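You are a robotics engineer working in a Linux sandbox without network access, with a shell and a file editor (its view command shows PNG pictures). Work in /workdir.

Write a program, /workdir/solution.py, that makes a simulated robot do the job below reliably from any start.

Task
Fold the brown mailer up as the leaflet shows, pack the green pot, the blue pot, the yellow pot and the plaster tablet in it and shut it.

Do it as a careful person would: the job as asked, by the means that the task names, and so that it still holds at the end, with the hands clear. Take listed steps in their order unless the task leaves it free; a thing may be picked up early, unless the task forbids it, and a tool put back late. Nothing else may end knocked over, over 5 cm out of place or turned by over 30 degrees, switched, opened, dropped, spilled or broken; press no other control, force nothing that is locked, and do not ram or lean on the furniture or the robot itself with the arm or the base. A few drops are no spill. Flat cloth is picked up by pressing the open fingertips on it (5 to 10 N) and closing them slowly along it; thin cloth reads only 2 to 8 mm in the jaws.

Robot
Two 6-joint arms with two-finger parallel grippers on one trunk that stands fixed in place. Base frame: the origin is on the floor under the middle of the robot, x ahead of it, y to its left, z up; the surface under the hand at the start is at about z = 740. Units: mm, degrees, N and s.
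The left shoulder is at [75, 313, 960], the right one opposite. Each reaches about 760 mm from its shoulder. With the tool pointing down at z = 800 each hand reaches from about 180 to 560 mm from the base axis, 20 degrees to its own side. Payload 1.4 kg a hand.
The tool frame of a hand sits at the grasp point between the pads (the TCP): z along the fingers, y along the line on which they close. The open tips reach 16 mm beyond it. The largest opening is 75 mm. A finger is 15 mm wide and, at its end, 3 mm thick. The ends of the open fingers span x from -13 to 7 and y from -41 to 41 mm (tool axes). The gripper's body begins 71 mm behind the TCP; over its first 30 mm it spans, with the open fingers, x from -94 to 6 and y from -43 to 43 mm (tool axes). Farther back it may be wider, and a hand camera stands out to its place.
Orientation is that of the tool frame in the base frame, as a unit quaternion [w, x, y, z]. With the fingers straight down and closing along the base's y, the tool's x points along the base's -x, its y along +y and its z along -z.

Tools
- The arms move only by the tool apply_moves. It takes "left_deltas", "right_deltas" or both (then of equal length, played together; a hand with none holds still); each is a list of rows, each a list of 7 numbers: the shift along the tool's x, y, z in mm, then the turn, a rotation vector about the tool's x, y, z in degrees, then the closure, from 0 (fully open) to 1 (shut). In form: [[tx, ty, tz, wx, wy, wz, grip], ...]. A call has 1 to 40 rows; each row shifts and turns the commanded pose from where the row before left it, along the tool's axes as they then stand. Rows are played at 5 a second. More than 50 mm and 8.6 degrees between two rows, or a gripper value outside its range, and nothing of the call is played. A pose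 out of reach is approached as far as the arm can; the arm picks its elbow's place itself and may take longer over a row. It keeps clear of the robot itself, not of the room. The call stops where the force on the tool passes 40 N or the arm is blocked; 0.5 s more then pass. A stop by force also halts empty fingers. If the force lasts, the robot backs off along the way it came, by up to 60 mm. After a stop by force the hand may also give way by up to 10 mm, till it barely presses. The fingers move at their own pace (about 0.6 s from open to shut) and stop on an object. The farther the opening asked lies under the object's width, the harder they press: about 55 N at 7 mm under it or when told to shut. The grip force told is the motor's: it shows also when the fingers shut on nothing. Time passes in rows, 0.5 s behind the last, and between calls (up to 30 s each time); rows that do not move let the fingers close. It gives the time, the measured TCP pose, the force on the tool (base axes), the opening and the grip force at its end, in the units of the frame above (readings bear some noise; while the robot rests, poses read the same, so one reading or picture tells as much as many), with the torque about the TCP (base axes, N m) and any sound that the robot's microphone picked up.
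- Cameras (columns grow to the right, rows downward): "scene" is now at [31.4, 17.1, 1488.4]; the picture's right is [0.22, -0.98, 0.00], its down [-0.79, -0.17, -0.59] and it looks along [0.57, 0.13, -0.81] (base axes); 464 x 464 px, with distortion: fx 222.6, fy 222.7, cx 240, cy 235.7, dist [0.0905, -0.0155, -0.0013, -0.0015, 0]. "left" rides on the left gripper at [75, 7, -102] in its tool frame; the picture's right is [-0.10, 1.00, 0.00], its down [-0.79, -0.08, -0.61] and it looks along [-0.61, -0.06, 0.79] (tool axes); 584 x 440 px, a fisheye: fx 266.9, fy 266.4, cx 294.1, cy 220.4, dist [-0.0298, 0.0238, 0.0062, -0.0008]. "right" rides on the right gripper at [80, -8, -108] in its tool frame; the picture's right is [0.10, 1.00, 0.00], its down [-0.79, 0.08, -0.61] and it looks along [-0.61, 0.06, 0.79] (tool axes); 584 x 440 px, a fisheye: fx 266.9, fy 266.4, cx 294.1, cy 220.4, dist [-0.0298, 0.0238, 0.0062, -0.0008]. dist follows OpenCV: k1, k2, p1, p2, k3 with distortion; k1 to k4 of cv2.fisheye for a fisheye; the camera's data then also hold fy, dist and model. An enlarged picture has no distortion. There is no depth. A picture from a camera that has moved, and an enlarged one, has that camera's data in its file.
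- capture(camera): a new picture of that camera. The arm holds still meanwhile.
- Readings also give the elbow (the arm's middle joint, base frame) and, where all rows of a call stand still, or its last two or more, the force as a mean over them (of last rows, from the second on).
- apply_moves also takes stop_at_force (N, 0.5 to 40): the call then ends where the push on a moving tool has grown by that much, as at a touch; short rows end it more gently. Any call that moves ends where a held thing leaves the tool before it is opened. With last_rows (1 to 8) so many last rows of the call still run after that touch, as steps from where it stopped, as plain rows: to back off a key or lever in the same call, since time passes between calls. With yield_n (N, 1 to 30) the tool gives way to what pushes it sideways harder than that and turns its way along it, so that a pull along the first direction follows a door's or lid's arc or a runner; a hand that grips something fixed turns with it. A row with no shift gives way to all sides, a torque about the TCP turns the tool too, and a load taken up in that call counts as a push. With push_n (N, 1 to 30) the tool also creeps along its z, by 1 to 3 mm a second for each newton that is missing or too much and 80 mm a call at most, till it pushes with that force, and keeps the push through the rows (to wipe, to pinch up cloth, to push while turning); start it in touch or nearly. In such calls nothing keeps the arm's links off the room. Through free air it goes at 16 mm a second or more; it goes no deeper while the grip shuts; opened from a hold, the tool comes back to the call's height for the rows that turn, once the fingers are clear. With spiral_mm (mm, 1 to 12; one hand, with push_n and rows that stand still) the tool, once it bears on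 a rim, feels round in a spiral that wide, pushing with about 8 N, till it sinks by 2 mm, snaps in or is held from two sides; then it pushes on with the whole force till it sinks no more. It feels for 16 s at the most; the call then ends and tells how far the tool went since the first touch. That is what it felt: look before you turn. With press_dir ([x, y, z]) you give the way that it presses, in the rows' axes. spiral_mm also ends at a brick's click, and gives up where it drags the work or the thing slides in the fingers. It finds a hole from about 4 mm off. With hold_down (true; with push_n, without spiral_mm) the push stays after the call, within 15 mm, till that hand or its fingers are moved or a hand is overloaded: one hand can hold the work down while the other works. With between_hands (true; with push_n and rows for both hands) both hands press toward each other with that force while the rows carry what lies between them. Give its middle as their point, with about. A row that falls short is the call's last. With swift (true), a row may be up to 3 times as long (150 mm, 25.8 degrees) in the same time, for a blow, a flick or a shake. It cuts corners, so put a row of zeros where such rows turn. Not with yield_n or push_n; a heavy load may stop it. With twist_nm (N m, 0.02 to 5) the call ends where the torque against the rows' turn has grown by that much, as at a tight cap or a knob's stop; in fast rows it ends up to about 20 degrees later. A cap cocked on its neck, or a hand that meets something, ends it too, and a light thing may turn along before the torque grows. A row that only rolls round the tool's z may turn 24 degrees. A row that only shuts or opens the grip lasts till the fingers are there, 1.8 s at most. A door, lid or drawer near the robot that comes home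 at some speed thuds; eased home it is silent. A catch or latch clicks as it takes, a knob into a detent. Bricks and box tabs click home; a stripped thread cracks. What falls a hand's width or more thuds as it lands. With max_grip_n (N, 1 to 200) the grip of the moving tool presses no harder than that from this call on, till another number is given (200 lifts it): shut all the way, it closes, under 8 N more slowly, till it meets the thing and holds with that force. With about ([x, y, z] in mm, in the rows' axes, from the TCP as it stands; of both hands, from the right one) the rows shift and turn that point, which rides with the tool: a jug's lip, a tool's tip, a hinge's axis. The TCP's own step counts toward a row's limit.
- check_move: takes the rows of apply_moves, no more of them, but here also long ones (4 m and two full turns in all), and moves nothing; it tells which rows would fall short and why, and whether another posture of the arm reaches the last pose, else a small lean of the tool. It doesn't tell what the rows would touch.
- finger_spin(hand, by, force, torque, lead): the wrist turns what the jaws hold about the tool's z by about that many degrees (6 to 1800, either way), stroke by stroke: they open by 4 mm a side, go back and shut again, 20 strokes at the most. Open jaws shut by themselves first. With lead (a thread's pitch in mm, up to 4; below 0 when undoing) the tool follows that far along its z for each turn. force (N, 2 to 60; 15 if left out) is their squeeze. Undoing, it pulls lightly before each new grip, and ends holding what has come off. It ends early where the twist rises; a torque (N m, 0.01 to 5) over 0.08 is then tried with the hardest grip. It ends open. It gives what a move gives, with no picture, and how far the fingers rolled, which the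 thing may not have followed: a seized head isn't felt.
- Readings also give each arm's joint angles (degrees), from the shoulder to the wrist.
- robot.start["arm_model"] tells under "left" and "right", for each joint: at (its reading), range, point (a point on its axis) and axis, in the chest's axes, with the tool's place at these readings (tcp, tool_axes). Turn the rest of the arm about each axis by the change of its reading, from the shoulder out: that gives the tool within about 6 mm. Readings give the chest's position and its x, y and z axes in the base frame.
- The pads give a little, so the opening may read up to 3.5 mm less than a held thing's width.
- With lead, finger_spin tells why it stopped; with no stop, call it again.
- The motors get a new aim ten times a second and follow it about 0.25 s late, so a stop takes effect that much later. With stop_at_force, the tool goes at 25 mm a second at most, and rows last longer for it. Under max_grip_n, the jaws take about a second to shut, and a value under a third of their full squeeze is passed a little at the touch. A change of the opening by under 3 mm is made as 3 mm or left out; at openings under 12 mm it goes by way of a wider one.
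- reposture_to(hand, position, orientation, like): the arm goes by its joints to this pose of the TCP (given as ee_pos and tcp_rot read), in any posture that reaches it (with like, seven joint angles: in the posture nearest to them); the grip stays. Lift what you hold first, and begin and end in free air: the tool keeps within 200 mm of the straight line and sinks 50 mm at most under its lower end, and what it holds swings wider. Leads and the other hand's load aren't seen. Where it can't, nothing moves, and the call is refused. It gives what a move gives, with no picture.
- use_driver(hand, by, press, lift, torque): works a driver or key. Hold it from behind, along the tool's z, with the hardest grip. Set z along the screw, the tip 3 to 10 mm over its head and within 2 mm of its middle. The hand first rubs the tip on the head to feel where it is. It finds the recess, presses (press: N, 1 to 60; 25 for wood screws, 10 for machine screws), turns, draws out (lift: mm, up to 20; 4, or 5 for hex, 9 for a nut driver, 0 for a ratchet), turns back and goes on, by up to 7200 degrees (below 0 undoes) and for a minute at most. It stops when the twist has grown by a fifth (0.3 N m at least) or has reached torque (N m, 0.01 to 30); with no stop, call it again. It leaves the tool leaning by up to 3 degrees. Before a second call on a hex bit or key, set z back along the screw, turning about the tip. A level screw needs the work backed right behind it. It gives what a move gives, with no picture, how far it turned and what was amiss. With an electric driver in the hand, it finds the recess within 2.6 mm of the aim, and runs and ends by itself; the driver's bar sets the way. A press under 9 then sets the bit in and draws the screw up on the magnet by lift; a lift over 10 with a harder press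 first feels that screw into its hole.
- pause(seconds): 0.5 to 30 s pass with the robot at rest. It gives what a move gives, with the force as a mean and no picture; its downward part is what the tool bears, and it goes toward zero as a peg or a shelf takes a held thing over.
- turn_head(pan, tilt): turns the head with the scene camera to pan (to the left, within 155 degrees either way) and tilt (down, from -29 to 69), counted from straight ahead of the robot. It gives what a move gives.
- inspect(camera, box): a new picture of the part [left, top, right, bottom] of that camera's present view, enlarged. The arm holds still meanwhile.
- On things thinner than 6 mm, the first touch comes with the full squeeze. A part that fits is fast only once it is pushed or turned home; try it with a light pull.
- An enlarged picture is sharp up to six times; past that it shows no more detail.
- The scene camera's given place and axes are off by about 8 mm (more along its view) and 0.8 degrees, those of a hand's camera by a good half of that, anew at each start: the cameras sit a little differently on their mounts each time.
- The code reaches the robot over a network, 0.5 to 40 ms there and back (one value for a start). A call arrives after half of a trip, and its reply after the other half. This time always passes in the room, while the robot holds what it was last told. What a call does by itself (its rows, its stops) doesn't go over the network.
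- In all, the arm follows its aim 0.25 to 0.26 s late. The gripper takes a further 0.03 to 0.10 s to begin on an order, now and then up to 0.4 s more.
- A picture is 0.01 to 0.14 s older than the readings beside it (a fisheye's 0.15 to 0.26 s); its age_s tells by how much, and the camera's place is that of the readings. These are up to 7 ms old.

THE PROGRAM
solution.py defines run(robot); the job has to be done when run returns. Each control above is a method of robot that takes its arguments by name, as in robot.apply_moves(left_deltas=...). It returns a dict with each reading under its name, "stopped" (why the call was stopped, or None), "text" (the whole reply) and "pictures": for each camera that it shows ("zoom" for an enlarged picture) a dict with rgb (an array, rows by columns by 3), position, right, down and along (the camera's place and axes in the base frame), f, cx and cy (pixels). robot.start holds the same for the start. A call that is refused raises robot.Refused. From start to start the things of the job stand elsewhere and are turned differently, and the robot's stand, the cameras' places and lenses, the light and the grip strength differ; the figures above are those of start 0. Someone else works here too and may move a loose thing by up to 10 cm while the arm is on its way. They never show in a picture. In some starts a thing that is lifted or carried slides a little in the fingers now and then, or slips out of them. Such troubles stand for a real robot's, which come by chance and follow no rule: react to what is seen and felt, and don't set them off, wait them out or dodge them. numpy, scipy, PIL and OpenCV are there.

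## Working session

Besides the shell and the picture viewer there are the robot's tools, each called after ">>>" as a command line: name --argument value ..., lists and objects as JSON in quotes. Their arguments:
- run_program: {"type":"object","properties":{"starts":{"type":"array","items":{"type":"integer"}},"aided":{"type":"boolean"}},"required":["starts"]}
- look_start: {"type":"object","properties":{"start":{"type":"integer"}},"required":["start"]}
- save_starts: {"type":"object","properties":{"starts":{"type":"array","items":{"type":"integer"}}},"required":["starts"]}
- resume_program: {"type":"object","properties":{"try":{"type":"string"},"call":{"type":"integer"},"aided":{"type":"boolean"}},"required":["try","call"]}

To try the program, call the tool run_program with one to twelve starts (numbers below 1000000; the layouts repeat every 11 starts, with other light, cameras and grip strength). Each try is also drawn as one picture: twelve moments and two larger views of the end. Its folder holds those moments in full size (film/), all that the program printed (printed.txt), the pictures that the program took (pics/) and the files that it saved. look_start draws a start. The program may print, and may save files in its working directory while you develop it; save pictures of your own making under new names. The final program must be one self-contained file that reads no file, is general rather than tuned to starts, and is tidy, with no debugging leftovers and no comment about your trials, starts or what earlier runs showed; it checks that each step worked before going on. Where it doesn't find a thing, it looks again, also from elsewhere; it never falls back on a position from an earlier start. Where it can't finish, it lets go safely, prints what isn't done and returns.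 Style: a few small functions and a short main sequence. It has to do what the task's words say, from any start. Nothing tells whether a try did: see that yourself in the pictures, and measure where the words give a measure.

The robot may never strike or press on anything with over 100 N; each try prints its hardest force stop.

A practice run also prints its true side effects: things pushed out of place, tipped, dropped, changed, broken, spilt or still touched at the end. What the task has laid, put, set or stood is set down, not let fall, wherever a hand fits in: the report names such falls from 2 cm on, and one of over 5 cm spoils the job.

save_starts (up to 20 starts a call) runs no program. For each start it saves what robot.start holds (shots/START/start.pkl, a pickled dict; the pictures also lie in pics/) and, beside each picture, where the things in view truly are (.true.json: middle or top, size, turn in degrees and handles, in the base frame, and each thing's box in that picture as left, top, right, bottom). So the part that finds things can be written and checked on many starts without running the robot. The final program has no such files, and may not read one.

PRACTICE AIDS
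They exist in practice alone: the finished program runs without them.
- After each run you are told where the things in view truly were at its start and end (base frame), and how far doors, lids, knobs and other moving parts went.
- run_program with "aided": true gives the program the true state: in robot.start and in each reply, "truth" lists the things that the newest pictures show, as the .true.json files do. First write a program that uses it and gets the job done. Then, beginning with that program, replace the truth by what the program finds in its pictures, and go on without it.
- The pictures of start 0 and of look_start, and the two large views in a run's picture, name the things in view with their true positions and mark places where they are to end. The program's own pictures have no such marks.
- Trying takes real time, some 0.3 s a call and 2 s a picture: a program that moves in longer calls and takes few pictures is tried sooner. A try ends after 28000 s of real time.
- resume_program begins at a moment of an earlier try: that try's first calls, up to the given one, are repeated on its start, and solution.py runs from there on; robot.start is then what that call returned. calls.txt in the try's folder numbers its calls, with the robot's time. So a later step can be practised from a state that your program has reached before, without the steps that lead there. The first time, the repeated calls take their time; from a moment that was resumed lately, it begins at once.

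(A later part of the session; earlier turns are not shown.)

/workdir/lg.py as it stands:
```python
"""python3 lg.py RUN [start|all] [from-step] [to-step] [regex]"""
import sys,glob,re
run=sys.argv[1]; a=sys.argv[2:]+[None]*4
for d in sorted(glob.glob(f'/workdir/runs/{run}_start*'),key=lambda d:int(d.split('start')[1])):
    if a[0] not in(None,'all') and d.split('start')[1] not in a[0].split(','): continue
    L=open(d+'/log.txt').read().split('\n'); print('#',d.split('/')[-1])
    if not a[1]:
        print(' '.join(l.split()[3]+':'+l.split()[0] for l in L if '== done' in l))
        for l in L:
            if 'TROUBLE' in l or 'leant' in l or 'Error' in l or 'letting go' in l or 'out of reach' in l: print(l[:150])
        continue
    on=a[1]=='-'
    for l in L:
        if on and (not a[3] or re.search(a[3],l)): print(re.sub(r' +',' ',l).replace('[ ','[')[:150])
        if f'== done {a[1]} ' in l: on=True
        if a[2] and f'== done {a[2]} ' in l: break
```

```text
start 39: the program ran to its end; ended at 700 s after 404 calls; force stops 0; side effects: none; picture: runs/083_start39/film.png
truly, at the start (base frame, mm): brown mailer middle [400.0, -27.0, 741.0], turned -118.0 degrees; green pot middle [348.0, 265.0, 754.0], turned 46.0 degrees; brown mailer inside top [404.0, -28.0, 743.0], turned -118.0 degrees; blue pot middle [561.0, 302.0, 754.0], turned 134.0 degrees; yellow pot middle [297.0, -377.0, 754.0], turned 50.0 degrees; plaster tablet middle [426.0, -240.0, 750.0], turned -130.0 degrees; brown mailer left front ear middle [392.0, 115.0, 741.0], turned to -0.0 degrees (shut 90.0, open 0.0); brown mailer left wall top middle [474.0, 113.0, 741.0], turned to 0.0 degrees (shut 90.0, open 0.0); brown mailer left outer wall middle [461.0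, 87.0, 741.0], turned to -0.0 degrees (shut 90.0, open 0.0); brown mailer left inner wall middle [487.0, 138.0, 741.0], turned to 0.0 degrees (shut 90.0, open 0.0); brown mailer front wall middle [334.0, 8.0, 741.0], turned to 0.0 degrees (shut 90.0, open 0.0); brown mailer right outer wall middle [340.0, -140.0, 741.0], turned to -0.0 degrees (shut 90.0, open 0.0); brown mailer right front ear middle [279.0, -99.0, 741.0], turned to -0.0 degrees (shut 90.0, open 0.0); brown mailer right wall top middle [326.0, -166.0, 741.0], turned to 0.0 degrees (shut 90.0, open 0.0); brown mailer right inner wall middle [313.0, -191.0, 741.0], turned to 0.0 degrees (shut 90.0, open 0.0); brown mailer right back ear middle [408.0, -168.0, 741.0], turned to 0.0 degrees (shut 90.0, open 0.0)
truly, at the end (base frame, mm): brown mailer middle [379.0, -6.0, 741.0], turned -92.0 degrees; brown mailer inside top [383.0, -6.0, 743.0], turned -92.0 degrees; blue pot middle [381.0, -30.0, 757.0], turned 43.0 degrees; yellow pot middle [382.0, 8.0, 757.0], turned -161.0 degrees; plaster tablet middle [385.0, 44.0, 753.0], turned -3.0 degrees; tall blue weir middle [450.0, -450.0, 784.0], turned -90.0 degrees; low green weir middle [450.0, -410.0, 774.0], turned -90.0 degrees; middle yellow weir middle [450.0, -490.0, 779.0], turned -90.0 degrees; trap lid middle [338.0, -645.0, 753.0], turned -90.0 degrees; brown mailer right wall top middle [376.0, -106.0, 793.0], turned to 82.6 degrees (shut 90.0, open 0.0); brown mailer right front ear middle [348.0, -105.0, 766.0], turned to 89.4 degrees (shut 90.0, open 0.0); brown mailer left wall top middle [383.0, 95.0, 793.0], turned to 79.7 degrees (shut 90.0, open 0.0); brown mailer right outer wall middle [376.0, -109.0, 767.0], turned to 89.5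 degrees (shut 90.0, open 0.0); brown mailer right inner wall middle [376.0, -102.0, 769.0], turned to 96.5 degrees (shut 90.0, open 0.0); brown mailer left front ear middle [354.0, 95.0, 766.0], turned to 89.4 degrees (shut 90.0, open 0.0); brown mailer left outer wall middle [383.0, 98.0, 767.0], turned to 89.5 degrees (shut 90.0, open 0.0)
truly, parts that move: brown mailer left front ear turns from 90 (shut) to 0 (open) degrees: -0 at the start, -0 to 172 on the way, 89.4 at the end; brown mailer left wall top turns from 90 (shut) to 0 (open) degrees: 0 at the start, 0 to 98.4 on the way, 79.7 at the end; brown mailer left outer wall turns from 90 (shut) to 0 (open) degrees: -0 at the start, -1.7 to 90.8 on the way, 89.5 at the end; brown mailer left inner wall turns from 90 (shut) to 0 (open) degrees: 0 at the start, -0.1 to 109.8 on the way, 99.5 at the end; brown mailer front wall turns from 90 (shut) to 0 (open) degrees: 0 at the start, 0 to 90.1 on the way, 89 at the end; brown mailer right outer wall turns from 90 (shut) to 0 (open) degrees: -0 at the start, -0 to 90.8 on the way, 89.5 at the end; brown mailer right front ear turns from 90 (shut) to 0 (open) degrees: -0 at the start, -0.5 to 172 on the way, 89.4 at the end; brown mailer right wall top turns from 90 (shut) to 0 (open) degrees: 0 at the start, 0 to 98 on the way, 82.6 at the end
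all done
last shut fails

start 41: the program ran to its end; ended at 734 s after 403 calls; force stops 0; side effects: none; picture: runs/083_start41/film.png
truly, at the start (base frame, mm): brown mailer middle [362.0, 94.0, 741.0], turned -127.0 degrees; green pot middle [273.0, 293.0, 754.0], turned 148.0 degrees; brown mailer inside top [365.0, 92.0, 743.0], turned -127.0 degrees; blue pot middle [394.0, 297.0, 754.0], turned 88.0 degrees; yellow pot middle [589.0, -264.0, 754.0], turned 10.0 degrees; plaster tablet middle [337.0, -213.0, 750.0], turned 156.0 degrees; brown mailer left front ear middle [375.0, 235.0, 741.0], turned to -0.0 degrees (shut 90.0, open 0.0); brown mailer right back ear middle [348.0, -46.0, 741.0], turned to 0.0 degrees (shut 90.0, open 0.0); brown mailer right inner wall middle [251.0, -55.0, 741.0], turned to 0.0 degrees (shut 90.0, open 0.0); brown mailer right wall top middle [267.0, -33.0, 741.0], turned to 0.0 degrees (shut 90.0, open 0.0); brown mailer front wall middle [302.0, 139.0, 741.0], turned to 0.0 degrees (shut 90.0, open 0.0); brown mailer right outer wall middle [285.0, -9.0, 741.0], turned to -0.0 degrees (shut 90.0, open 0.0); brown mailer right lid wing middle [415.0, -83.0, 741.0], turned to 0.0 degrees (shut 90.0, open 0.0); brown mailer left outer wall middle [438.0, 198.0, 741.0], turned to -0.0 degrees (shut 90.0, open 0.0); brown mailer left wall top middle [456.0, 221.0, 741.0], turned to 0.0 degrees (shut 90.0, open 0.0); brown mailer left inner wall middle [472.0, 243.0, 741.0], turned to 0.0 degrees (shut 90.0, open 0.0)
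truly, at the end (base frame, mm): brown mailer middle [387.0, 19.0, 741.0], turned -94.0 degrees; brown mailer inside top [391.0, 19.0, 743.0], turned -94.0 degrees; yellow pot middle [391.0, 35.0, 757.0], turned 90.0 degrees; plaster tablet middle [393.0, 73.0, 753.0], turned 174.0 degrees; tall blue weir middle [450.0, -400.0, 784.0], turned -90.0 degrees; middle yellow weir middle [450.0, -440.0, 779.0], turned -90.0 degrees; low green weir middle [450.0, -360.0, 774.0], turned -90.0 degrees; trap lid middle [338.0, -595.0, 753.0], turned -90.0 degrees; brown mailer left wall top middle [395.0, 119.0, 793.0], turned to 80.0 degrees (shut 90.0, open 0.0); brown mailer left front ear middle [366.0, 121.0, 766.0], turned to 89.4 degrees (shut 90.0, open 0.0); brown mailer left outer wall middle [395.0, 122.0, 767.0], turned to 89.5 degrees (shut 90.0, open 0.0); brown mailer left inner wall middle [394.0, 115.0, 769.0], turned to 99.1 degrees (shut 90.0, open 0.0); brown mailer left lid wing middle [394.0, 107.0, 772.0], turned to 101.8 degrees (shut 90.0, open 0.0); trap tank middle [520.0, -608.0, 792.0], turned -90.0 degrees; brown mailer right wall top middle [380.0, -81.0, 793.0], turned to 84.6 degrees (shut 90.0, open 0.0); brown mailer right front ear middle [352.0, -79.0, 766.0], turned to 89.4 degrees (shut 90.0, open 0.0)
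truly, parts that move: brown mailer left front ear turns from 90 (shut) to 0 (open) degrees: -0 at the start, -0 to 172 on the way, 89.4 at the end; brown mailer right back ear turns from 90 (shut) to 0 (open) degrees: 0 at the start, 0 to 171.5 on the way, 89.4 at the end; brown mailer right inner wall turns from 90 (shut) to 0 (open) degrees: 0 at the start, 0 to 104.1 on the way, 94.5 at the end; brown mailer right wall top turns from 90 (shut) to 0 (open) degrees: 0 at the start, 0 to 97.6 on the way, 84.6 at the end; brown mailer front wall turns from 90 (shut) to 0 (open) degrees: 0 at the start, 0 to 89.7 on the way, 89.1 at the end; brown mailer right outer wall turns from 90 (shut) to 0 (open) degrees: -0 at the start, -0 to 93.1 on the way, 89.5 at the end; brown mailer right lid wing turns from 90 (shut) to 0 (open) degrees: 0 at the start, 0 to 167.3 on the way, 95.4 at the end; brown mailer left outer wall turns from 90 (shut) to 0 (open) degrees: -0 at the start, -1.4 to 90.8 on the way, 89.5 at the end
all done
last shut fails

start 43: the program ran to its end; ended at 792 s after 470 calls; force stops 0; side effects: none; picture: runs/083_start43/film.png
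truly, at the start (base frame, mm): brown mailer middle [557.0, -10.0, 741.0], turned 61.0 degrees; green pot middle [452.0, 253.0, 754.0], turned 21.0 degrees; brown mailer inside top [553.0, -8.0, 743.0], turned 61.0 degrees; blue pot middle [337.0, 216.0, 754.0], turned 168.0 degrees; yellow pot middle [463.0, -281.0, 754.0], turned 83.0 degrees; plaster tablet middle [375.0, -225.0, 750.0], turned -108.0 degrees; brown mailer left lid wing middle [374.0, -35.0, 741.0], turned to 0.0 degrees (shut 90.0, open 0.0); brown mailer left back ear middle [434.0, -80.0, 741.0], turned to 0.0 degrees (shut 90.0, open 0.0); brown mailer tuck flap middle [367.0, 95.0, 741.0], turned to -0.0 degrees (shut 90.0, open 0.0); brown mailer left inner wall middle [466.0, -173.0, 741.0], turned to 0.0 degrees (shut 90.0, open 0.0); brown mailer left wall top middle [480.0, -148.0, 741.0], turned to 0.0 degrees (shut 90.0, open 0.0); brown mailer left outer wall middle [494.0, -123.0, 741.0], turned to -0.0 degrees (shut 90.0, open 0.0); brown mailer lid middle [428.0, 61.0, 741.0], turned to -0.0 degrees (shut 90.0, open 0.0); brown mailer right lid wing middle [481.0, 158.0, 741.0], turned to 0.0 degrees (shut 90.0, open 0.0); brown mailer back wall middle [492.0, 26.0, 741.0], turned to -0.0 degrees (shut 90.0, open 0.0); brown mailer left front ear middle [562.0, -152.0, 741.0], turned to -0.0 degrees (shut 90.0, open 0.0)
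truly, at the end (base frame, mm): brown mailer middle [381.0, -40.0, 741.0], turned -95.0 degrees; brown mailer inside top [385.0, -41.0, 743.0], turned -95.0 degrees; yellow pot middle [381.0, -24.0, 757.0], turned 170.0 degrees; plaster tablet middle [389.0, 10.0, 753.0], turned -7.0 degrees; low green weir middle [500.0, -460.0, 774.0], turned -90.0 degrees; tall blue weir middle [500.0, -500.0, 784.0], turned -90.0 degrees; middle yellow weir middle [500.0, -540.0, 779.0], turned -90.0 degrees; brown mailer right wall top middle [372.0, -140.0, 793.0], turned to 81.2 degrees (shut 90.0, open 0.0); brown mailer right outer wall middle [371.0, -143.0, 767.0], turned to 89.5 degrees (shut 90.0, open 0.0); brown mailer right front ear middle [343.0, -137.0, 766.0], turned to 89.4 degrees (shut 90.0, open 0.0); brown mailer right inner wall middle [372.0, -136.0, 769.0], turned to 97.9 degrees (shut 90.0, open 0.0); brown mailer right lid wing middle [373.0, -130.0, 772.0], turned to 96.5 degrees (shut 90.0, open 0.0); trap lid middle [388.0, -695.0, 753.0], turned -90.0 degrees; brown mailer left wall top middle [390.0, 60.0, 793.0], turned to 80.7 degrees (shut 90.0, open 0.0); brown mailer left front ear middle [362.0, 62.0, 766.0], turned to 89.4 degrees (shut 90.0, open 0.0); brown mailer left outer wall middle [391.0, 63.0, 767.0], turned to 89.5 degrees (shut 90.0, open 0.0)
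truly, parts that move: brown mailer left lid wing turns from 90 (shut) to 0 (open) degrees: 0 at the start, 0 to 164.8 on the way, 95.9 at the end; brown mailer left back ear turns from 90 (shut) to 0 (open) degrees: 0 at the start, -5.8 to 172 on the way, 89.4 at the end; brown mailer tuck flap turns from 90 (shut) to 0 (open) degrees: -0 at the start, -1.5 to 129.2 on the way, 88 at the end; brown mailer left inner wall turns from 90 (shut) to 0 (open) degrees: 0 at the start, 0 to 110.9 on the way, 98.4 at the end; brown mailer left wall top turns from 90 (shut) to 0 (open) degrees: 0 at the start, 0 to 98.3 on the way, 80.7 at the end; brown mailer left outer wall turns from 90 (shut) to 0 (open) degrees: -0 at the start, -1.9 to 90.8 on the way, 89.5 at the end; brown mailer lid turns from 90 (shut) to 0 (open) degrees: -0 at the start, -1.6 to 91.5 on the way, 91.4 at the end; brown mailer right lid wing turns from 90 (shut) to 0 (open) degrees: 0 at the start, -0.1 to 167.8 on the way, 96.5 at the end
all done
last shut fails tablet

start 44: the program ran to its end; ended at 684 s after 384 calls; force stops 0; side effects: none; picture: runs/083_start44/film.png
truly, at the start (base frame, mm): brown mailer middle [416.0, 61.0, 741.0], turned -94.0 degrees; green pot middle [593.0, 257.0, 754.0], turned 108.0 degrees; brown mailer inside top [420.0, 60.0, 743.0], turned -94.0 degrees; blue pot middle [528.0, 335.0, 754.0], turned 101.0 degrees; yellow pot middle [586.0, -125.0, 754.0], turned 15.0 degrees; plaster tablet middle [559.0, -211.0, 750.0], turned -95.0 degrees; tall blue weir middle [500.0, -400.0, 784.0], turned -90.0 degrees; middle yellow weir middle [500.0, -440.0, 779.0], turned -90.0 degrees; trap lid middle [388.0, -595.0, 753.0],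 turned -90.0 degrees; low green weir middle [500.0, -360.0, 774.0], turned -90.0 degrees; trap tank middle [570.0, -609.0, 792.0], turned -90.0 degrees; brown mailer right inner wall middle [404.0, -125.0, 741.0], turned to 0.0 degrees (shut 90.0, open 0.0); brown mailer left inner wall middle [428.0, 246.0, 741.0], turned to 0.0 degrees (shut 90.0, open 0.0); brown mailer left front ear middle [351.0, 186.0, 741.0], turned to -0.0 degrees (shut 90.0, open 0.0); brown mailer right wall top middle [406.0, -97.0, 741.0], turned to 0.0 degrees (shut 90.0, open 0.0); brown mailer left wall top middle [426.0, 218.0, 741.0], turned to 0.0 degrees (shut 90.0, open 0.0)
truly, at the end (base frame, mm): brown mailer middle [405.0, 33.0, 741.0], turned -92.0 degrees; brown mailer inside top [409.0, 32.0, 743.0], turned -92.0 degrees; blue pot middle [405.0, 11.0, 757.0], turned 6.0 degrees; yellow pot middle [411.0, 48.0, 757.0], turned 82.0 degrees; plaster tablet middle [411.0, 83.0, 753.0], turned -4.0 degrees; tall blue weir middle [500.0, -400.0, 784.0], turned -90.0 degrees; middle yellow weir middle [500.0, -440.0, 779.0], turned -90.0 degrees; low green weir middle [500.0, -360.0, 774.0], turned -90.0 degrees; trap lid middle [388.0, -595.0, 753.0], turned -90.0 degrees; brown mailer left wall top middle [410.0, 133.0, 793.0], turned to 81.7 degrees (shut 90.0, open 0.0); brown mailer left front ear middle [381.0, 134.0, 766.0], turned to 89.4 degrees (shut 90.0, open 0.0); brown mailer left outer wall middle [410.0, 136.0, 767.0], turned to 89.5 degrees (shut 90.0, open 0.0); brown mailer left inner wall middle [409.0, 129.0, 769.0], turned to 97.4 degrees (shut 90.0, open 0.0); brown mailer left lid wing middle [410.0, 121.0, 772.0], turned to 100.7 degrees (shut 90.0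, open 0.0); brown mailer right wall top middle [401.0, -68.0, 793.0], turned to 81.3 degrees (shut 90.0, open 0.0); trap tank middle [570.0, -609.0, 792.0], turned -90.0 degrees
truly, parts that move: brown mailer right inner wall turns from 90 (shut) to 0 (open) degrees: 0 at the start, 0 to 111.4 on the way, 97.8 at the end; brown mailer left inner wall turns from 90 (shut) to 0 (open) degrees: 0 at the start, 0 to 104.9 on the way, 97.4 at the end; brown mailer left front ear turns from 90 (shut) to 0 (open) degrees: -0 at the start, -0 to 172 on the way, 89.4 at the end; brown mailer right wall top turns from 90 (shut) to 0 (open) degrees: 0 at the start, 0 to 96.9 on the way, 81.3 at the end; brown mailer left wall top turns from 90 (shut) to 0 (open) degrees: 0 at the start, 0 to 97.9 on the way, 81.7 at the end; brown mailer left outer wall turns from 90 (shut) to 0 (open) degrees: -0 at the start, -1.9 to 90.8 on the way, 89.5 at the end; brown mailer left back ear turns from 90 (shut) to 0 (open) degrees: 0 at the start, -5.6 to 172 on the way, 89.4 at the end; brown mailer left lid wing turns from 90 (shut) to 0 (open) degrees: 0 at the start, 0 to 169.8 on the way, 100.7 at the end
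all done
last shut fails

start 45: the program ran to its end; ended at 718 s after 400 calls; force stops 0; side effects: none; picture: runs/083_start45/film.png
truly, at the start (base frame, mm): brown mailer middle [437.0, 119.0, 741.0], turned -81.0 degrees; green pot middle [666.0, 391.0, 754.0], turned 88.0 degrees; brown mailer inside top [441.0, 119.0, 743.0], turned -81.0 degrees; blue pot middle [406.0, 400.0, 754.0], turned 85.0 degrees; yellow pot middle [614.0, -112.0, 754.0], turned -114.0 degrees; plaster tablet middle [485.0, -141.0, 750.0], turned -28.0 degrees; brown mailer left front ear middle [345.0, 226.0, 741.0], turned to -0.0 degrees (shut 90.0, open 0.0); brown mailer left outer wall middle [416.0, 246.0, 741.0], turned to -0.0 degrees (shut 90.0, open 0.0); brown mailer left wall top middle [411.0, 274.0, 741.0], turned to 0.0 degrees (shut 90.0, open 0.0); brown mailer front wall middle [363.0, 107.0, 741.0], turned to 0.0 degrees (shut 90.0, open 0.0); brown mailer left inner wall middle [407.0, 302.0, 741.0], turned to 0.0 degrees (shut 90.0, open 0.0); brown mailer left back ear middle [489.0, 250.0, 741.0], turned to 0.0 degrees (shut 90.0, open 0.0); trap lid middle [438.0, -545.0, 753.0], turned -90.0 degrees; brown mailer back wall middle [510.0, 131.0, 741.0], turned to -0.0 degrees (shut 90.0, open 0.0); middle yellow weir middle [550.0, -390.0, 779.0], turned -90.0 degrees; tall blue weir middle [550.0, -350.0, 784.0], turned -90.0 degrees
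truly, at the end (base frame, mm): brown mailer middle [408.0, 34.0, 741.0], turned -90.0 degrees; brown mailer inside top [412.0, 34.0, 743.0], turned -90.0 degrees; yellow pot middle [404.0, 48.0, 757.0], turned -47.0 degrees; plaster tablet middle [409.0, 87.0, 753.0], turned -1.0 degrees; trap lid middle [438.0, -545.0, 753.0], turned -90.0 degrees; middle yellow weir middle [550.0, -390.0, 779.0], turned -90.0 degrees; tall blue weir middle [550.0, -350.0, 784.0], turned -90.0 degrees; low green weir middle [550.0, -310.0, 774.0], turned -90.0 degrees; brown mailer left wall top middle [408.0, 135.0, 793.0], turned to 82.5 degrees (shut 90.0, open 0.0); brown mailer left outer wall middle [408.0, 138.0, 767.0], turned to 89.5 degrees (shut 90.0, open 0.0); brown mailer left inner wall middle [408.0, 131.0, 769.0], turned to 96.6 degrees (shut 90.0, open 0.0); brown mailer left lid wing middle [409.0, 123.0, 772.0], turned to 99.4 degrees (shut 90.0, open 0.0); brown mailer right wall top middle [408.0, -66.0, 793.0], turned to 80.3 degrees (shut 90.0, open 0.0); brown mailer right front ear middle [380.0, -66.0, 766.0], turned to 89.4 degrees (shut 90.0, open 0.0); brown mailer right outer wall middle [408.0, -69.0, 767.0], turned to 89.5 degrees (shut 90.0, open 0.0); brown mailer right inner wall middle [408.0, -62.0, 769.0], turned to 98.8 degrees (shut 90.0, open 0.0)
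truly, parts that move: brown mailer left front ear turns from 90 (shut) to 0 (open) degrees: -0 at the start, -0 to 172 on the way, 89.4 at the end; brown mailer left outer wall turns from 90 (shut) to 0 (open) degrees: -0 at the start, -2 to 90.8 on the way, 89.5 at the end; brown mailer left wall top turns from 90 (shut) to 0 (open) degrees: 0 at the start, 0 to 98.4 on the way, 82.5 at the end; brown mailer front wall turns from 90 (shut) to 0 (open) degrees: 0 at the start, 0 to 90.6 on the way, 89 at the end; brown mailer left inner wall turns from 90 (shut) to 0 (open) degrees: 0 at the start, 0 to 103.2 on the way, 96.6 at the end; brown mailer left back ear turns from 90 (shut) to 0 (open) degrees: 0 at the start, -5.6 to 172 on the way, 89.4 at the end; brown mailer back wall turns from 90 (shut) to 0 (open) degrees: -0 at the start, -0 to 140.2 on the way, 91.4 at the end; brown mailer lid turns from 90 (shut) to 0 (open) degrees: -0 at the start, -0 to 91.3 on the way, 91.3 at the end
all done
last shut fails

start 47: the program ran to its end; ended at 1128 s after 608 calls; force stops 0; side effects: none; picture: runs/083_start47/film.png
truly, at the start (base frame, mm): brown mailer middle [546.0, 142.0, 741.0], turned 94.0 degrees; green pot middle [653.0, 343.0, 754.0], turned 71.0 degrees; brown mailer inside top [542.0, 141.0, 743.0], turned 94.0 degrees; blue pot middle [538.0, 375.0, 754.0], turned 69.0 degrees; yellow pot middle [485.0, -148.0, 754.0], turned -66.0 degrees; plaster tablet middle [590.0, -258.0, 750.0], turned 106.0 degrees; tall blue weir middle [550.0, -400.0, 784.0], turned -90.0 degrees; trap lid middle [438.0, -595.0, 753.0], turned -90.0 degrees; middle yellow weir middle [550.0, -440.0, 779.0], turned -90.0 degrees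; low green weir middle [550.0, -360.0, 774.0], turned -90.0 degrees; brown mailer right lid wing middle [391.0, 241.0, 741.0], turned to 0.0 degrees (shut 90.0, open 0.0); brown mailer right back ear middle [465.0, 257.0, 741.0], turned to 0.0 degrees (shut 90.0, open 0.0); brown mailer right inner wall middle [533.0, 327.0, 741.0], turned to 0.0 degrees (shut 90.0, open 0.0); trap tank middle [620.0, -609.0, 792.0], turned -90.0 degrees; brown mailer right wall top middle [535.0, 299.0, 741.0], turned to 0.0 degrees (shut 90.0, open 0.0); brown mailer right outer wall middle [537.0, 270.0, 741.0], turned to -0.0 degrees (shut 90.0, open 0.0)
truly, at the end (base frame, mm): brown mailer middle [472.0, 77.0, 741.0], turned -38.0 degrees; green pot middle [522.0, 41.0, 757.0], turned 29.0 degrees; brown mailer inside top [474.0, 80.0, 743.0], turned -38.0 degrees; blue pot middle [488.0, 63.0, 757.0], turned 18.0 degrees; yellow pot middle [457.0, 86.0, 757.0], turned 51.0 degrees; plaster tablet middle [428.0, 113.0, 753.0], turned -127.0 degrees; tall blue weir middle [550.0, -400.0, 784.0], turned -90.0 degrees; middle yellow weir middle [550.0, -440.0, 779.0], turned -90.0 degrees; low green weir middle [550.0, -360.0, 774.0], turned -90.0 degrees; trap lid middle [438.0, -595.0, 753.0], turned -90.0 degrees; brown mailer left wall top middle [393.0, 139.0, 793.0], turned to 81.6 degrees (shut 90.0, open 0.0); brown mailer left lid wing middle [401.0, 131.0, 806.0], turned to 98.4 degrees (shut 90.0, open 0.0); brown mailer left outer wall middle [391.0, 141.0, 767.0], turned to 89.5 degrees (shut 90.0, open 0.0); brown mailer left inner wall middle [396.0, 137.0, 769.0], turned to 97.5 degrees (shut 90.0, open 0.0); brown mailer left front ear middle [376.0, 117.0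, 765.0], turned to 89.4 degrees (shut 90.0, open 0.0); brown mailer lid middle [478.0, 84.0, 821.0], turned to 52.6 degrees (shut 90.0, open 0.0)
truly, parts that move: brown mailer right lid wing turns from 90 (shut) to 0 (open) degrees: 0 at the start, -1.1 to 164.2 on the way, 94.8 at the end; brown mailer right back ear turns from 90 (shut) to 0 (open) degrees: 0 at the start, 0 to 172 on the way, 89.4 at the end; brown mailer right inner wall turns from 90 (shut) to 0 (open) degrees: 0 at the start, 0 to 105.9 on the way, 97.8 at the end; brown mailer right wall top turns from 90 (shut) to 0 (open) degrees: 0 at the start, 0 to 98.3 on the way, 81.3 at the end; brown mailer right outer wall turns from 90 (shut) to 0 (open) degrees: -0 at the start, -0 to 92.1 on the way, 89.5 at the end; brown mailer tuck flap turns from 90 (shut) to 0 (open) degrees: -0 at the start, -1.2 to 102.5 on the way, 44 at the end; brown mailer back wall turns from 90 (shut) to 0 (open) degrees: -0 at the start, -0 to 140.1 on the way, 91.1 at the end; brown mailer lid turns from 90 (shut) to 0 (open) degrees: -0 at the start, -0 to 86.5 on the way, 52.6 at the end
last shut fails shut shut shut

start 51: the program ran to its end; ended at 159 s after 108 calls; force stops 0; side effects: none; picture: runs/083_start51/film.png
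truly, at the start (base frame, mm): brown mailer middle [482.0, 59.0, 741.0], turned 135.0 degrees; green pot middle [510.0, 243.0, 754.0], turned 5.0 degrees; brown mailer inside top [479.0, 57.0, 743.0], turned 135.0 degrees; blue pot middle [625.0, 227.0, 754.0], turned -115.0 degrees; yellow pot middle [387.0, -287.0, 754.0], turned 50.0 degrees; plaster tablet middle [548.0, -275.0, 750.0], turned -179.0 degrees; brown mailer tuck flap middle [329.0, -95.0, 741.0], turned to -0.0 degrees (shut 90.0, open 0.0); brown mailer lid middle [378.0, -46.0, 741.0], turned to -0.0 degrees (shut 90.0, open 0.0); brown mailer left lid wing middle [456.0, -123.0, 741.0], turned to 0.0 degrees (shut 90.0, open 0.0); brown mailer right lid wing middle [299.0, 31.0, 741.0], turned to 0.0 degrees (shut 90.0, open 0.0); brown mailer back wall middle [429.0, 6.0, 741.0], turned to -0.0 degrees (shut 90.0, open 0.0); brown mailer left back ear middle [516.0, -78.0, 741.0], turned to 0.0 degrees (shut 90.0, open 0.0); brown mailer right back ear middle [344.0, 92.0, 741.0], turned to 0.0 degrees (shut 90.0, open 0.0); brown mailer left outer wall middle [574.0, -31.0, 741.0], turned to -0.0 degrees (shut 90.0, open 0.0); brown mailer right outer wall middle [390.0, 150.0, 741.0], turned to -0.0 degrees (shut 90.0, open 0.0); brown mailer left wall top middle [594.0, -51.0, 741.0], turned to -0.0 degrees (shut 90.0, open 0.0)
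truly, at the end (base frame, mm): brown mailer middle [470.0, 58.0, 742.0], turned 165.0 degrees; green pot middle [414.0, 260.0, 754.0], turned 5.0 degrees; brown mailer inside top [469.0, 54.0, 743.0], turned 165.0 degrees; blue pot middle [516.0, 271.0, 754.0], turned -109.0 degrees; yellow pot middle [392.0, -383.0, 754.0], turned 33.0 degrees; plaster tablet middle [548.0, -275.0, 750.0], turned -179.0 degrees; low green weir middle [550.0, -460.0, 774.0], turned -90.0 degrees; tall blue weir middle [550.0, -500.0, 784.0], turned -90.0 degrees; brown mailer right front ear middle [372.0, 159.0, 742.0], turned to 0.2 degrees (shut 90.0, open 0.0); middle yellow weir middle [550.0, -540.0, 779.0], turned -90.0 degrees; brown mailer tuck flap middle [414.0, -152.0, 742.0], turned to 0.0 degrees (shut 90.0, open 0.0); brown mailer right inner wall middle [290.0, 105.0, 742.0], turned to -0.0 degrees (shut 90.0, open 0.0); brown mailer right wall top middle [317.0, 98.0, 742.0], turned to 0.2 degrees (shut 90.0, open 0.0); brown mailer right outer wall middle [345.0, 91.0, 742.0], turned to 0.0 degrees (shut 90.0, open 0.0); trap lid middle [438.0, -695.0, 753.0], turned -90.0 degrees; brown mailer front wall middle [489.0, 129.0, 742.0], turned to 0.0 degrees (shut 90.0, open 0.0)
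truly, parts that move: brown mailer tuck flap turns from 90 (shut) to 0 (open) degrees: -0 at the start, -0 to -0 on the way, 0 at the end; brown mailer lid turns from 90 (shut) to 0 (open) degrees: -0 at the start, -0 to -0 on the way, 0 at the end; brown mailer left lid wing turns from 90 (shut) to 0 (open) degrees: 0 at the start, 0 to 0.1 on the way, 0.1 at the end; brown mailer right lid wing turns from 90 (shut) to 0 (open) degrees: 0 at the start, 0 to 0 on the way, 0 at the end; brown mailer back wall turns from 90 (shut) to 0 (open) degrees: -0 at the start, -0 to -0 on the way, -0 at the end; brown mailer left back ear turns from 90 (shut) to 0 (open) degrees: 0 at the start, 0 to 0 on the way, 0 at the end; brown mailer right back ear turns from 90 (shut) to 0 (open) degrees: 0 at the start, 0 to 0.1 on the way, 0.1 at the end; brown mailer left outer wall turns from 90 (shut) to 0 (open) degrees: -0 at the start, -0 to -0 on the way, 0 at the end
last walls fails walls walls walls

start 53: the program ran to its end; ended at 711 s after 390 calls; force stops 0; side effects: none; picture: runs/083_start53/film.png
truly, at the start (base frame, mm): brown mailer middle [374.0, 130.0, 741.0], turned -73.0 degrees; green pot middle [276.0, 379.0, 754.0], turned 16.0 degrees; brown mailer inside top [378.0, 131.0, 743.0], turned -73.0 degrees; blue pot middle [415.0, 406.0, 754.0], turned 127.0 degrees; yellow pot middle [312.0, -233.0, 754.0], turned 88.0 degrees; plaster tablet middle [337.0, -110.0, 750.0], turned -118.0 degrees; brown mailer right front ear middle [339.0, -7.0, 741.0], turned to -0.0 degrees (shut 90.0, open 0.0); brown mailer left wall top middle [329.0, 281.0, 741.0], turned to 0.0 degrees (shut 90.0, open 0.0); brown mailer left inner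 wall middle [321.0, 308.0, 741.0], turned to 0.0 degrees (shut 90.0, open 0.0); brown mailer front wall middle [303.0, 109.0, 741.0], turned to 0.0 degrees (shut 90.0, open 0.0); brown mailer left outer wall middle [337.0, 254.0, 741.0], turned to -0.0 degrees (shut 90.0, open 0.0); brown mailer left front ear middle [269.0, 225.0, 741.0], turned to -0.0 degrees (shut 90.0, open 0.0); brown mailer right outer wall middle [411.0, 7.0, 741.0], turned to -0.0 degrees (shut 90.0, open 0.0); brown mailer right wall top middle [419.0, -21.0, 741.0], turned to 0.0 degrees (shut 90.0, open 0.0); brown mailer right inner wall middle [427.0, -48.0, 741.0], turned to 0.0 degrees (shut 90.0, open 0.0); brown mailer left back ear middle [409.0, 267.0, 741.0], turned to 0.0 degrees (shut 90.0, open 0.0)
truly, at the end (base frame, mm): brown mailer middle [380.0, 16.0, 741.0], turned -97.0 degrees; brown mailer inside top [384.0, 16.0, 743.0], turned -97.0 degrees; yellow pot middle [387.0, 31.0, 757.0], turned 107.0 degrees; plaster tablet middle [391.0, 65.0, 753.0], turned -7.0 degrees; middle yellow weir middle [450.0, -390.0, 779.0], turned -90.0 degrees; tall blue weir middle [450.0, -350.0, 784.0], turned -90.0 degrees; trap lid middle [338.0, -545.0, 753.0], turned -90.0 degrees; low green weir middle [450.0, -312.0, 774.0], turned -90.0 degrees; brown mailer left wall top middle [393.0, 116.0, 793.0], turned to 82.8 degrees (shut 90.0, open 0.0); brown mailer left front ear middle [365.0, 119.0, 766.0], turned to 89.4 degrees (shut 90.0, open 0.0); trap tank middle [520.0, -558.0, 792.0], turned -90.0 degrees; brown mailer left outer wall middle [394.0, 119.0, 767.0], turned to 89.5 degrees (shut 90.0, open 0.0); brown mailer left inner wall middle [393.0, 112.0, 769.0],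 turned to 96.4 degrees (shut 90.0, open 0.0); brown mailer left lid wing middle [393.0, 104.0, 772.0], turned to 99.8 degrees (shut 90.0, open 0.0); brown mailer right wall top middle [367.0, -83.0, 793.0], turned to 82.7 degrees (shut 90.0, open 0.0); brown mailer right outer wall middle [367.0, -86.0, 767.0], turned to 89.5 degrees (shut 90.0, open 0.0)
truly, parts that move: brown mailer right front ear turns from 90 (shut) to 0 (open) degrees: -0 at the start, -0.5 to 172 on the way, 89.4 at the end; brown mailer left wall top turns from 90 (shut) to 0 (open) degrees: 0 at the start, 0 to 98.1 on the way, 82.8 at the end; brown mailer left inner wall turns from 90 (shut) to 0 (open) degrees: 0 at the start, 0 to 104.4 on the way, 96.4 at the end; brown mailer front wall turns from 90 (shut) to 0 (open) degrees: 0 at the start, 0 to 89.7 on the way, 89 at the end; brown mailer left outer wall turns from 90 (shut) to 0 (open) degrees: -0 at the start, -1.7 to 90.8 on the way, 89.5 at the end; brown mailer left front ear turns from 90 (shut) to 0 (open) degrees: -0 at the start, -0 to 172 on the way, 89.4 at the end; brown mailer right outer wall turns from 90 (shut) to 0 (open) degrees: -0 at the start, -0 to 90.9 on the way, 89.5 at the end; brown mailer right wall top turns from 90 (shut) to 0 (open) degrees: 0 at the start, 0 to 97.4 on the way, 82.7 at the end
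all done
last shut fails
```

```bash
cd /workdir; python3 lg.py 083 | grep -v "^survey" | cut -c1-170; python3 lg.py 083 51 clear | tail -32 | cut -c1-130
```

```text
# 083_start35
362@639 TROUBLE shut stopped in row 1 (right hand): the held thing left the tool; the commanded pose is now the
408@764 TROUBLE shut the lid is not shut
450@870 TROUBLE shut the lid is not shut
# 083_start37
# 083_start38
# 083_start39
# 083_start41
# 083_start43
361@627 TROUBLE tablet stopped in row 5 (right hand): the held thing left the tool; the commanded pose is now the
# 083_start44
# 083_start45
# 083_start47
512@880 TROUBLE shut the lid is not shut
558@1006 TROUBLE shut the lid is not shut
602@1123 TROUBLE shut the lid is not shut
606@1124 PRINT ('shutting the lid: a place is out of reach',)
# 083_start51
88@142 TROUBLE walls the mailer lies out of reach
89@142 PRINT ('raising the front and back walls: the mailer lies out of reach',)
98@155 TROUBLE walls the mailer lies out of reach
99@155 PRINT ('raising the front and back walls: the mailer lies out of reach',)
104@157 TROUBLE walls the mailer lies out of reach
105@157 PRINT ('raising the front and back walls: the mailer lies out of reach',)
# 083_start53
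81@134 . slide 267 r [-90 195 -3] off [-7 2 4] w0.0 F 7 
82@135 . slide 267 l [-145 -42 -2] off [-6 -9 5] w0.0 F 4 
82@135 . slide 267 r [-91 200 -3] off [-8 -2 4] w0.0 F 8 
83@136 . slide 267 l [-144 -37 -2] off [-7 -12 3] w0.0 F 4 
83@136 . slide 267 r [-92 204 -2] off [-6 -5 3] w0.0 F 4 
84@137 . slide 267 l [-150 -13 -2] off [0 -19 4] w0.0 F 7 
84@137 . slide 267 r [-135 169 -2] off [3 10 3] w0.0 F 2 
85@138 . slide 267 l [-147 15 1] off [-8 -14 2] w0.0 F 6 
85@138 . slide 267 r [-171 126 -3] off [12 29 4] w0.0 F 14 
86@140 . slide 267 l [-135 44 -1] off [-27 -8 3] w0.0 F 10 
86@140 . slide 267 r [-200 79 6] off [26 56 -4] w0.0 F 8 
87@142 . slide 273 l [-162 -74 58] off [0 0 1] w0.0 F 3 
87@142 . slide 273 r [-33 217 58] off [0 0 -3] w0.0 F 3 
88@142 look lay_square - q0.92 [460 63 166] err [0. -0.8 -0.3] 
88@142 TROUBLE walls the mailer lies out of reach
89@142 PRINT ('raising the front and back walls: the mailer lies out of reach',)
91@145 . withdraw 179 l [-153 -55 178] off [-2 -1 -1] w23.9 F 3 
92@148 . withdraw 180 l [-247 -285 200] off [-2 0 -1] w75.0 F 4 
94@152 . withdraw 179 r [-71 213 169] off [1 1 -2] w23.9 F 8 
95@155 . withdraw 180 r [51 490 200] off [1 0 -1] w74.8 F 4 
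96@155 look measure_anew - q0.94 [460 63 166] err [0.2 -0.7 -0.2] 
97@155 look raise_walls - q0.94 [460 63 166] err [0.1 -0.7 -0.3] 
98@155 look lay_square - q0.94 [460 63 166] err [0.1 -0.7 -0.2] 
98@155 TROUBLE walls the mailer lies out of reach
99@155 PRINT ('raising the front and back walls: the mailer lies out of reach',)
102@157 look measure_anew - q0.94 [460 63 166] err [0.1 -0.7 -0.2] 
103@157 look raise_walls - q0.94 [460 63 166] err [0.1 -0.7 -0.3] 
104@157 look lay_square - q0.94 [460 63 166] err [-0. -0.7 -0.2] 
104@157 TROUBLE walls the mailer lies out of reach
105@157 PRINT ('raising the front and back walls: the mailer lies out of reach',)
108@159 look measure_anew - q0.94 [460 63 166] err [0. -0.7 -0.2] 
```

```bash
cd /workdir; python3 lg.py 083 35,47 wing shut | grep -n "" | sed -n '15,62p' | cut -d: -f2- | cut -c1-120
```

```text
334@608 . crease_flap 133 r [85 -8 211] off [0 0 0] w22.0 F 4 flap39
335@612 . fold_flap 140 r [60 45 220] off [0 -1 -1] w41.2 F 8 
337@612 look fold_flap r q0.89 [384 28 -90] err [2. 1.2 0.4] F89? B91 lid2 flap36 Lfe93/90 Lbe98/89 Lout90 Ltop76/81 Lin
338@615 . fold_flap 144 r [35 25 175] off [0 4 -3] w40.9 F 11 flap41
339@616 . fold_flap 145 r [35 12 168] off [-1 5 1] w44.0 F 10 flap46
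340@617 . fold_flap 145 r [36 3 159] off [-2 8 3] w43.7 F 5 lid8 flap63
341@618 . fold_flap 145 r [36 -2 149] off [-3 12 8] w44.0 F 11 flap76
342@619 . fold_flap 145 r [37 -6 139] off [-4 14 12] w40.9 F 9 flap90
343@620 . fold_flap 145 r [38 -9 132] off [-5 18 15] w40.6 F 11 flap99
345@620 look fold_flap r q0.94 [383 31 -92] err [0.9 2.2 -0.2] F87? B95/91 lid4/9 flap98 Lfe96/89 Lbe98/89 Lout92 Ltop74
346@624 . leave_wing 104 l [215 10 150] off [-2 0 0] w44.6 F 4 lid17 flap96 Lwing100
348@624 look shut l q0.79 [388 31 -94] err [3.4 0.1 -0.4] F84? B100/92 lid6/17 flap91/96 Lfe97? Lbe99? Lout89? Ltop79? L
349@627 . lower_lid 178 r [40 -3 118] off [-3 -11 8] w34.1 F 7 lid27 flap108
350@628 . lower_lid 178 r [38 11 117] off [1 -21 -1] w34.1 F 7 flap112
351@629 . lower_lid 178 r [35 9 114] off [4 -10 -6] w31.9 F 5 flap128
352@631 . lower_lid 178 r [32 -10 105] off [5 0 -6] w32.9 F 6 lid33
354@631 look lower_lid r q0.79 [401 31 -91] err [3. 2.1 -0.2] F86/90 B94 lid51/33 flap100/129 Lfe94? Lbe98? Lout94? Ltop
355@633 . lower_lid 178 r [30 -28 90] off [7 -2 -4] w32.9 F 4 lid43
356@634 . lower_lid 178 r [29 -32 77] off [8 -3 -4] w32.9 F 8 lid52
357@636 . lower_lid 178 r [27 -33 66] off [9 -5 -9] w34.4 F 6 lid65 flap124
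358@636 . lower_lid 178 r [26 -32 61] off [9 -7 -10] w34.4 F 6 lid71 flap122
360@636 look lower_lid r q0.96 [402 30 -91] err [-0.4 -0.5 -0.2] F86/90 B93 lid70 flap128/122 Lfe95? Lbe98? Lout91? Ltop
362@639 . lower_lid 184 l [215 -4 148] off [-1 0 1] w44.6 F 1 flap119
362@639 . lower_lid 184 r [35 -18 69] off [-2 12 14] w32.9 F 1 
362@639 TROUBLE shut stopped in row 1 (right hand): the held thing left the tool; the commanded pose is now the
363@639 PRINT ('shutting the lid: stopped in row 1 (right hand): the held thing left the tool; the commanded pose is now
365@643 . withdraw 179 l [254 26 256] off [1 0 -1] w68.5 F 8 
366@647 . withdraw 180 l [370 -116 198] off [0 0 1] w74.4 F 3 
368@650 . withdraw 179 r [70 -69 162] off [0 1 2] w57.0 F 5 lid41 flap76
369@657 . withdraw 180 r [430 -106 202] off [0 0 -2] w75.0 F 5 
370@657 look measure_anew - q0.94 [397 30 -95] err [1. 3.1 0.4] F87? B94? lid69? flap110? Lfe88 Lbe97/89 Lout94/90 Ltop7
371@664 . measure_anew 47 l [265 -12 80] off [0 -2 -1] w0.0 F 2 
373@664 look measure_anew l q0.88 [398 27 -95] err [1.6 0.3 0.6] F86? B93? lid39? flap74 Lfe84/89 Lbe96/89 Lout92 Ltop80
374@672 . measure_anew 49 l [365 -141 196] off [0 -1 1] w75.0 F 3 
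375@676 . measure_anew 47 r [265 -12 80] off [1 -1 -2] w0.0 F 4 
377@676 look measure_anew r q0.67 [396 28 -95] err [-0.4 1.6 0.2] F87? B93? lid38 flap88? Lfe85? Lbe96? Lout93? Ltop82? 
378@693 . measure_anew 49 r [436 -65 203] off [0 -2 0] w74.7 F 3 
379@699 . lid_is_shut 212 r [190 -40 130] off [0 -1 0] w74.7 F 4 
381@699 look lid_is_shut r q0.81 [399 32 -95] err [2.6 5. 0.4] F88 B93 lid37/41 flap77 Lfe85? Lbe96? Lout94? Ltop79? Lin
383@706 . lid_is_shut 215 r [439 -67 204] off [1 1 4] w74.7 F 3 
383@706 SHUT? False
384@712 . tuck_in 196 l [55 68 163] off [-1 1 1] w0.0 F 6 
386@712 look tuck_in l q0.55 [394 23 -95] err [-1.8 -4. 0.1] F88? B93 lid38 flap78 Lfe81/89 Lbe96/89 Lout90 Ltop79 Lin11
387@717 . tuck_in 198 l [55 -6 93] off [-2 5 3] w0.0 F 7 lid55
388@724 . tuck_in 199 r [50 -100 95] off [0 -1 0] w0.0 F 4 
390@724 look tuck_in r q0.88 [397 30 -95] err [1.3 2.9 0.4] F88 B93? lid52 flap75 Lfe86/89 Lbe96/89 Lout94/90 Ltop79 Lin
391@728 . tuck_in 201 r [50 -62 60] off [1 -6 -3] w0.0 F 6 flap81
392@729 . tuck_in 202 r [50 -52 60] off [2 -7 -4] w0.0 F 4 
```

```bash
cd /workdir && ls src && wc -l src/* && cat src/i_shut.py && cat src/j_main.py
```

```text
__pycache__
a_geom.py
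b_card.py
c_see.py
d_arm.py
e_find.py
f_move.py
g_lay.py
h_fold.py
i_shut.py
j_main.py
      0 src/__pycache__
     85 src/a_geom.py
    162 src/b_card.py
    159 src/c_see.py
     99 src/d_arm.py
     92 src/e_find.py
    259 src/f_move.py
    285 src/g_lay.py
    322 src/h_fold.py
    237 src/i_shut.py
     86 src/j_main.py
   1786 totalwc: src/__pycache__: Is a directory
```

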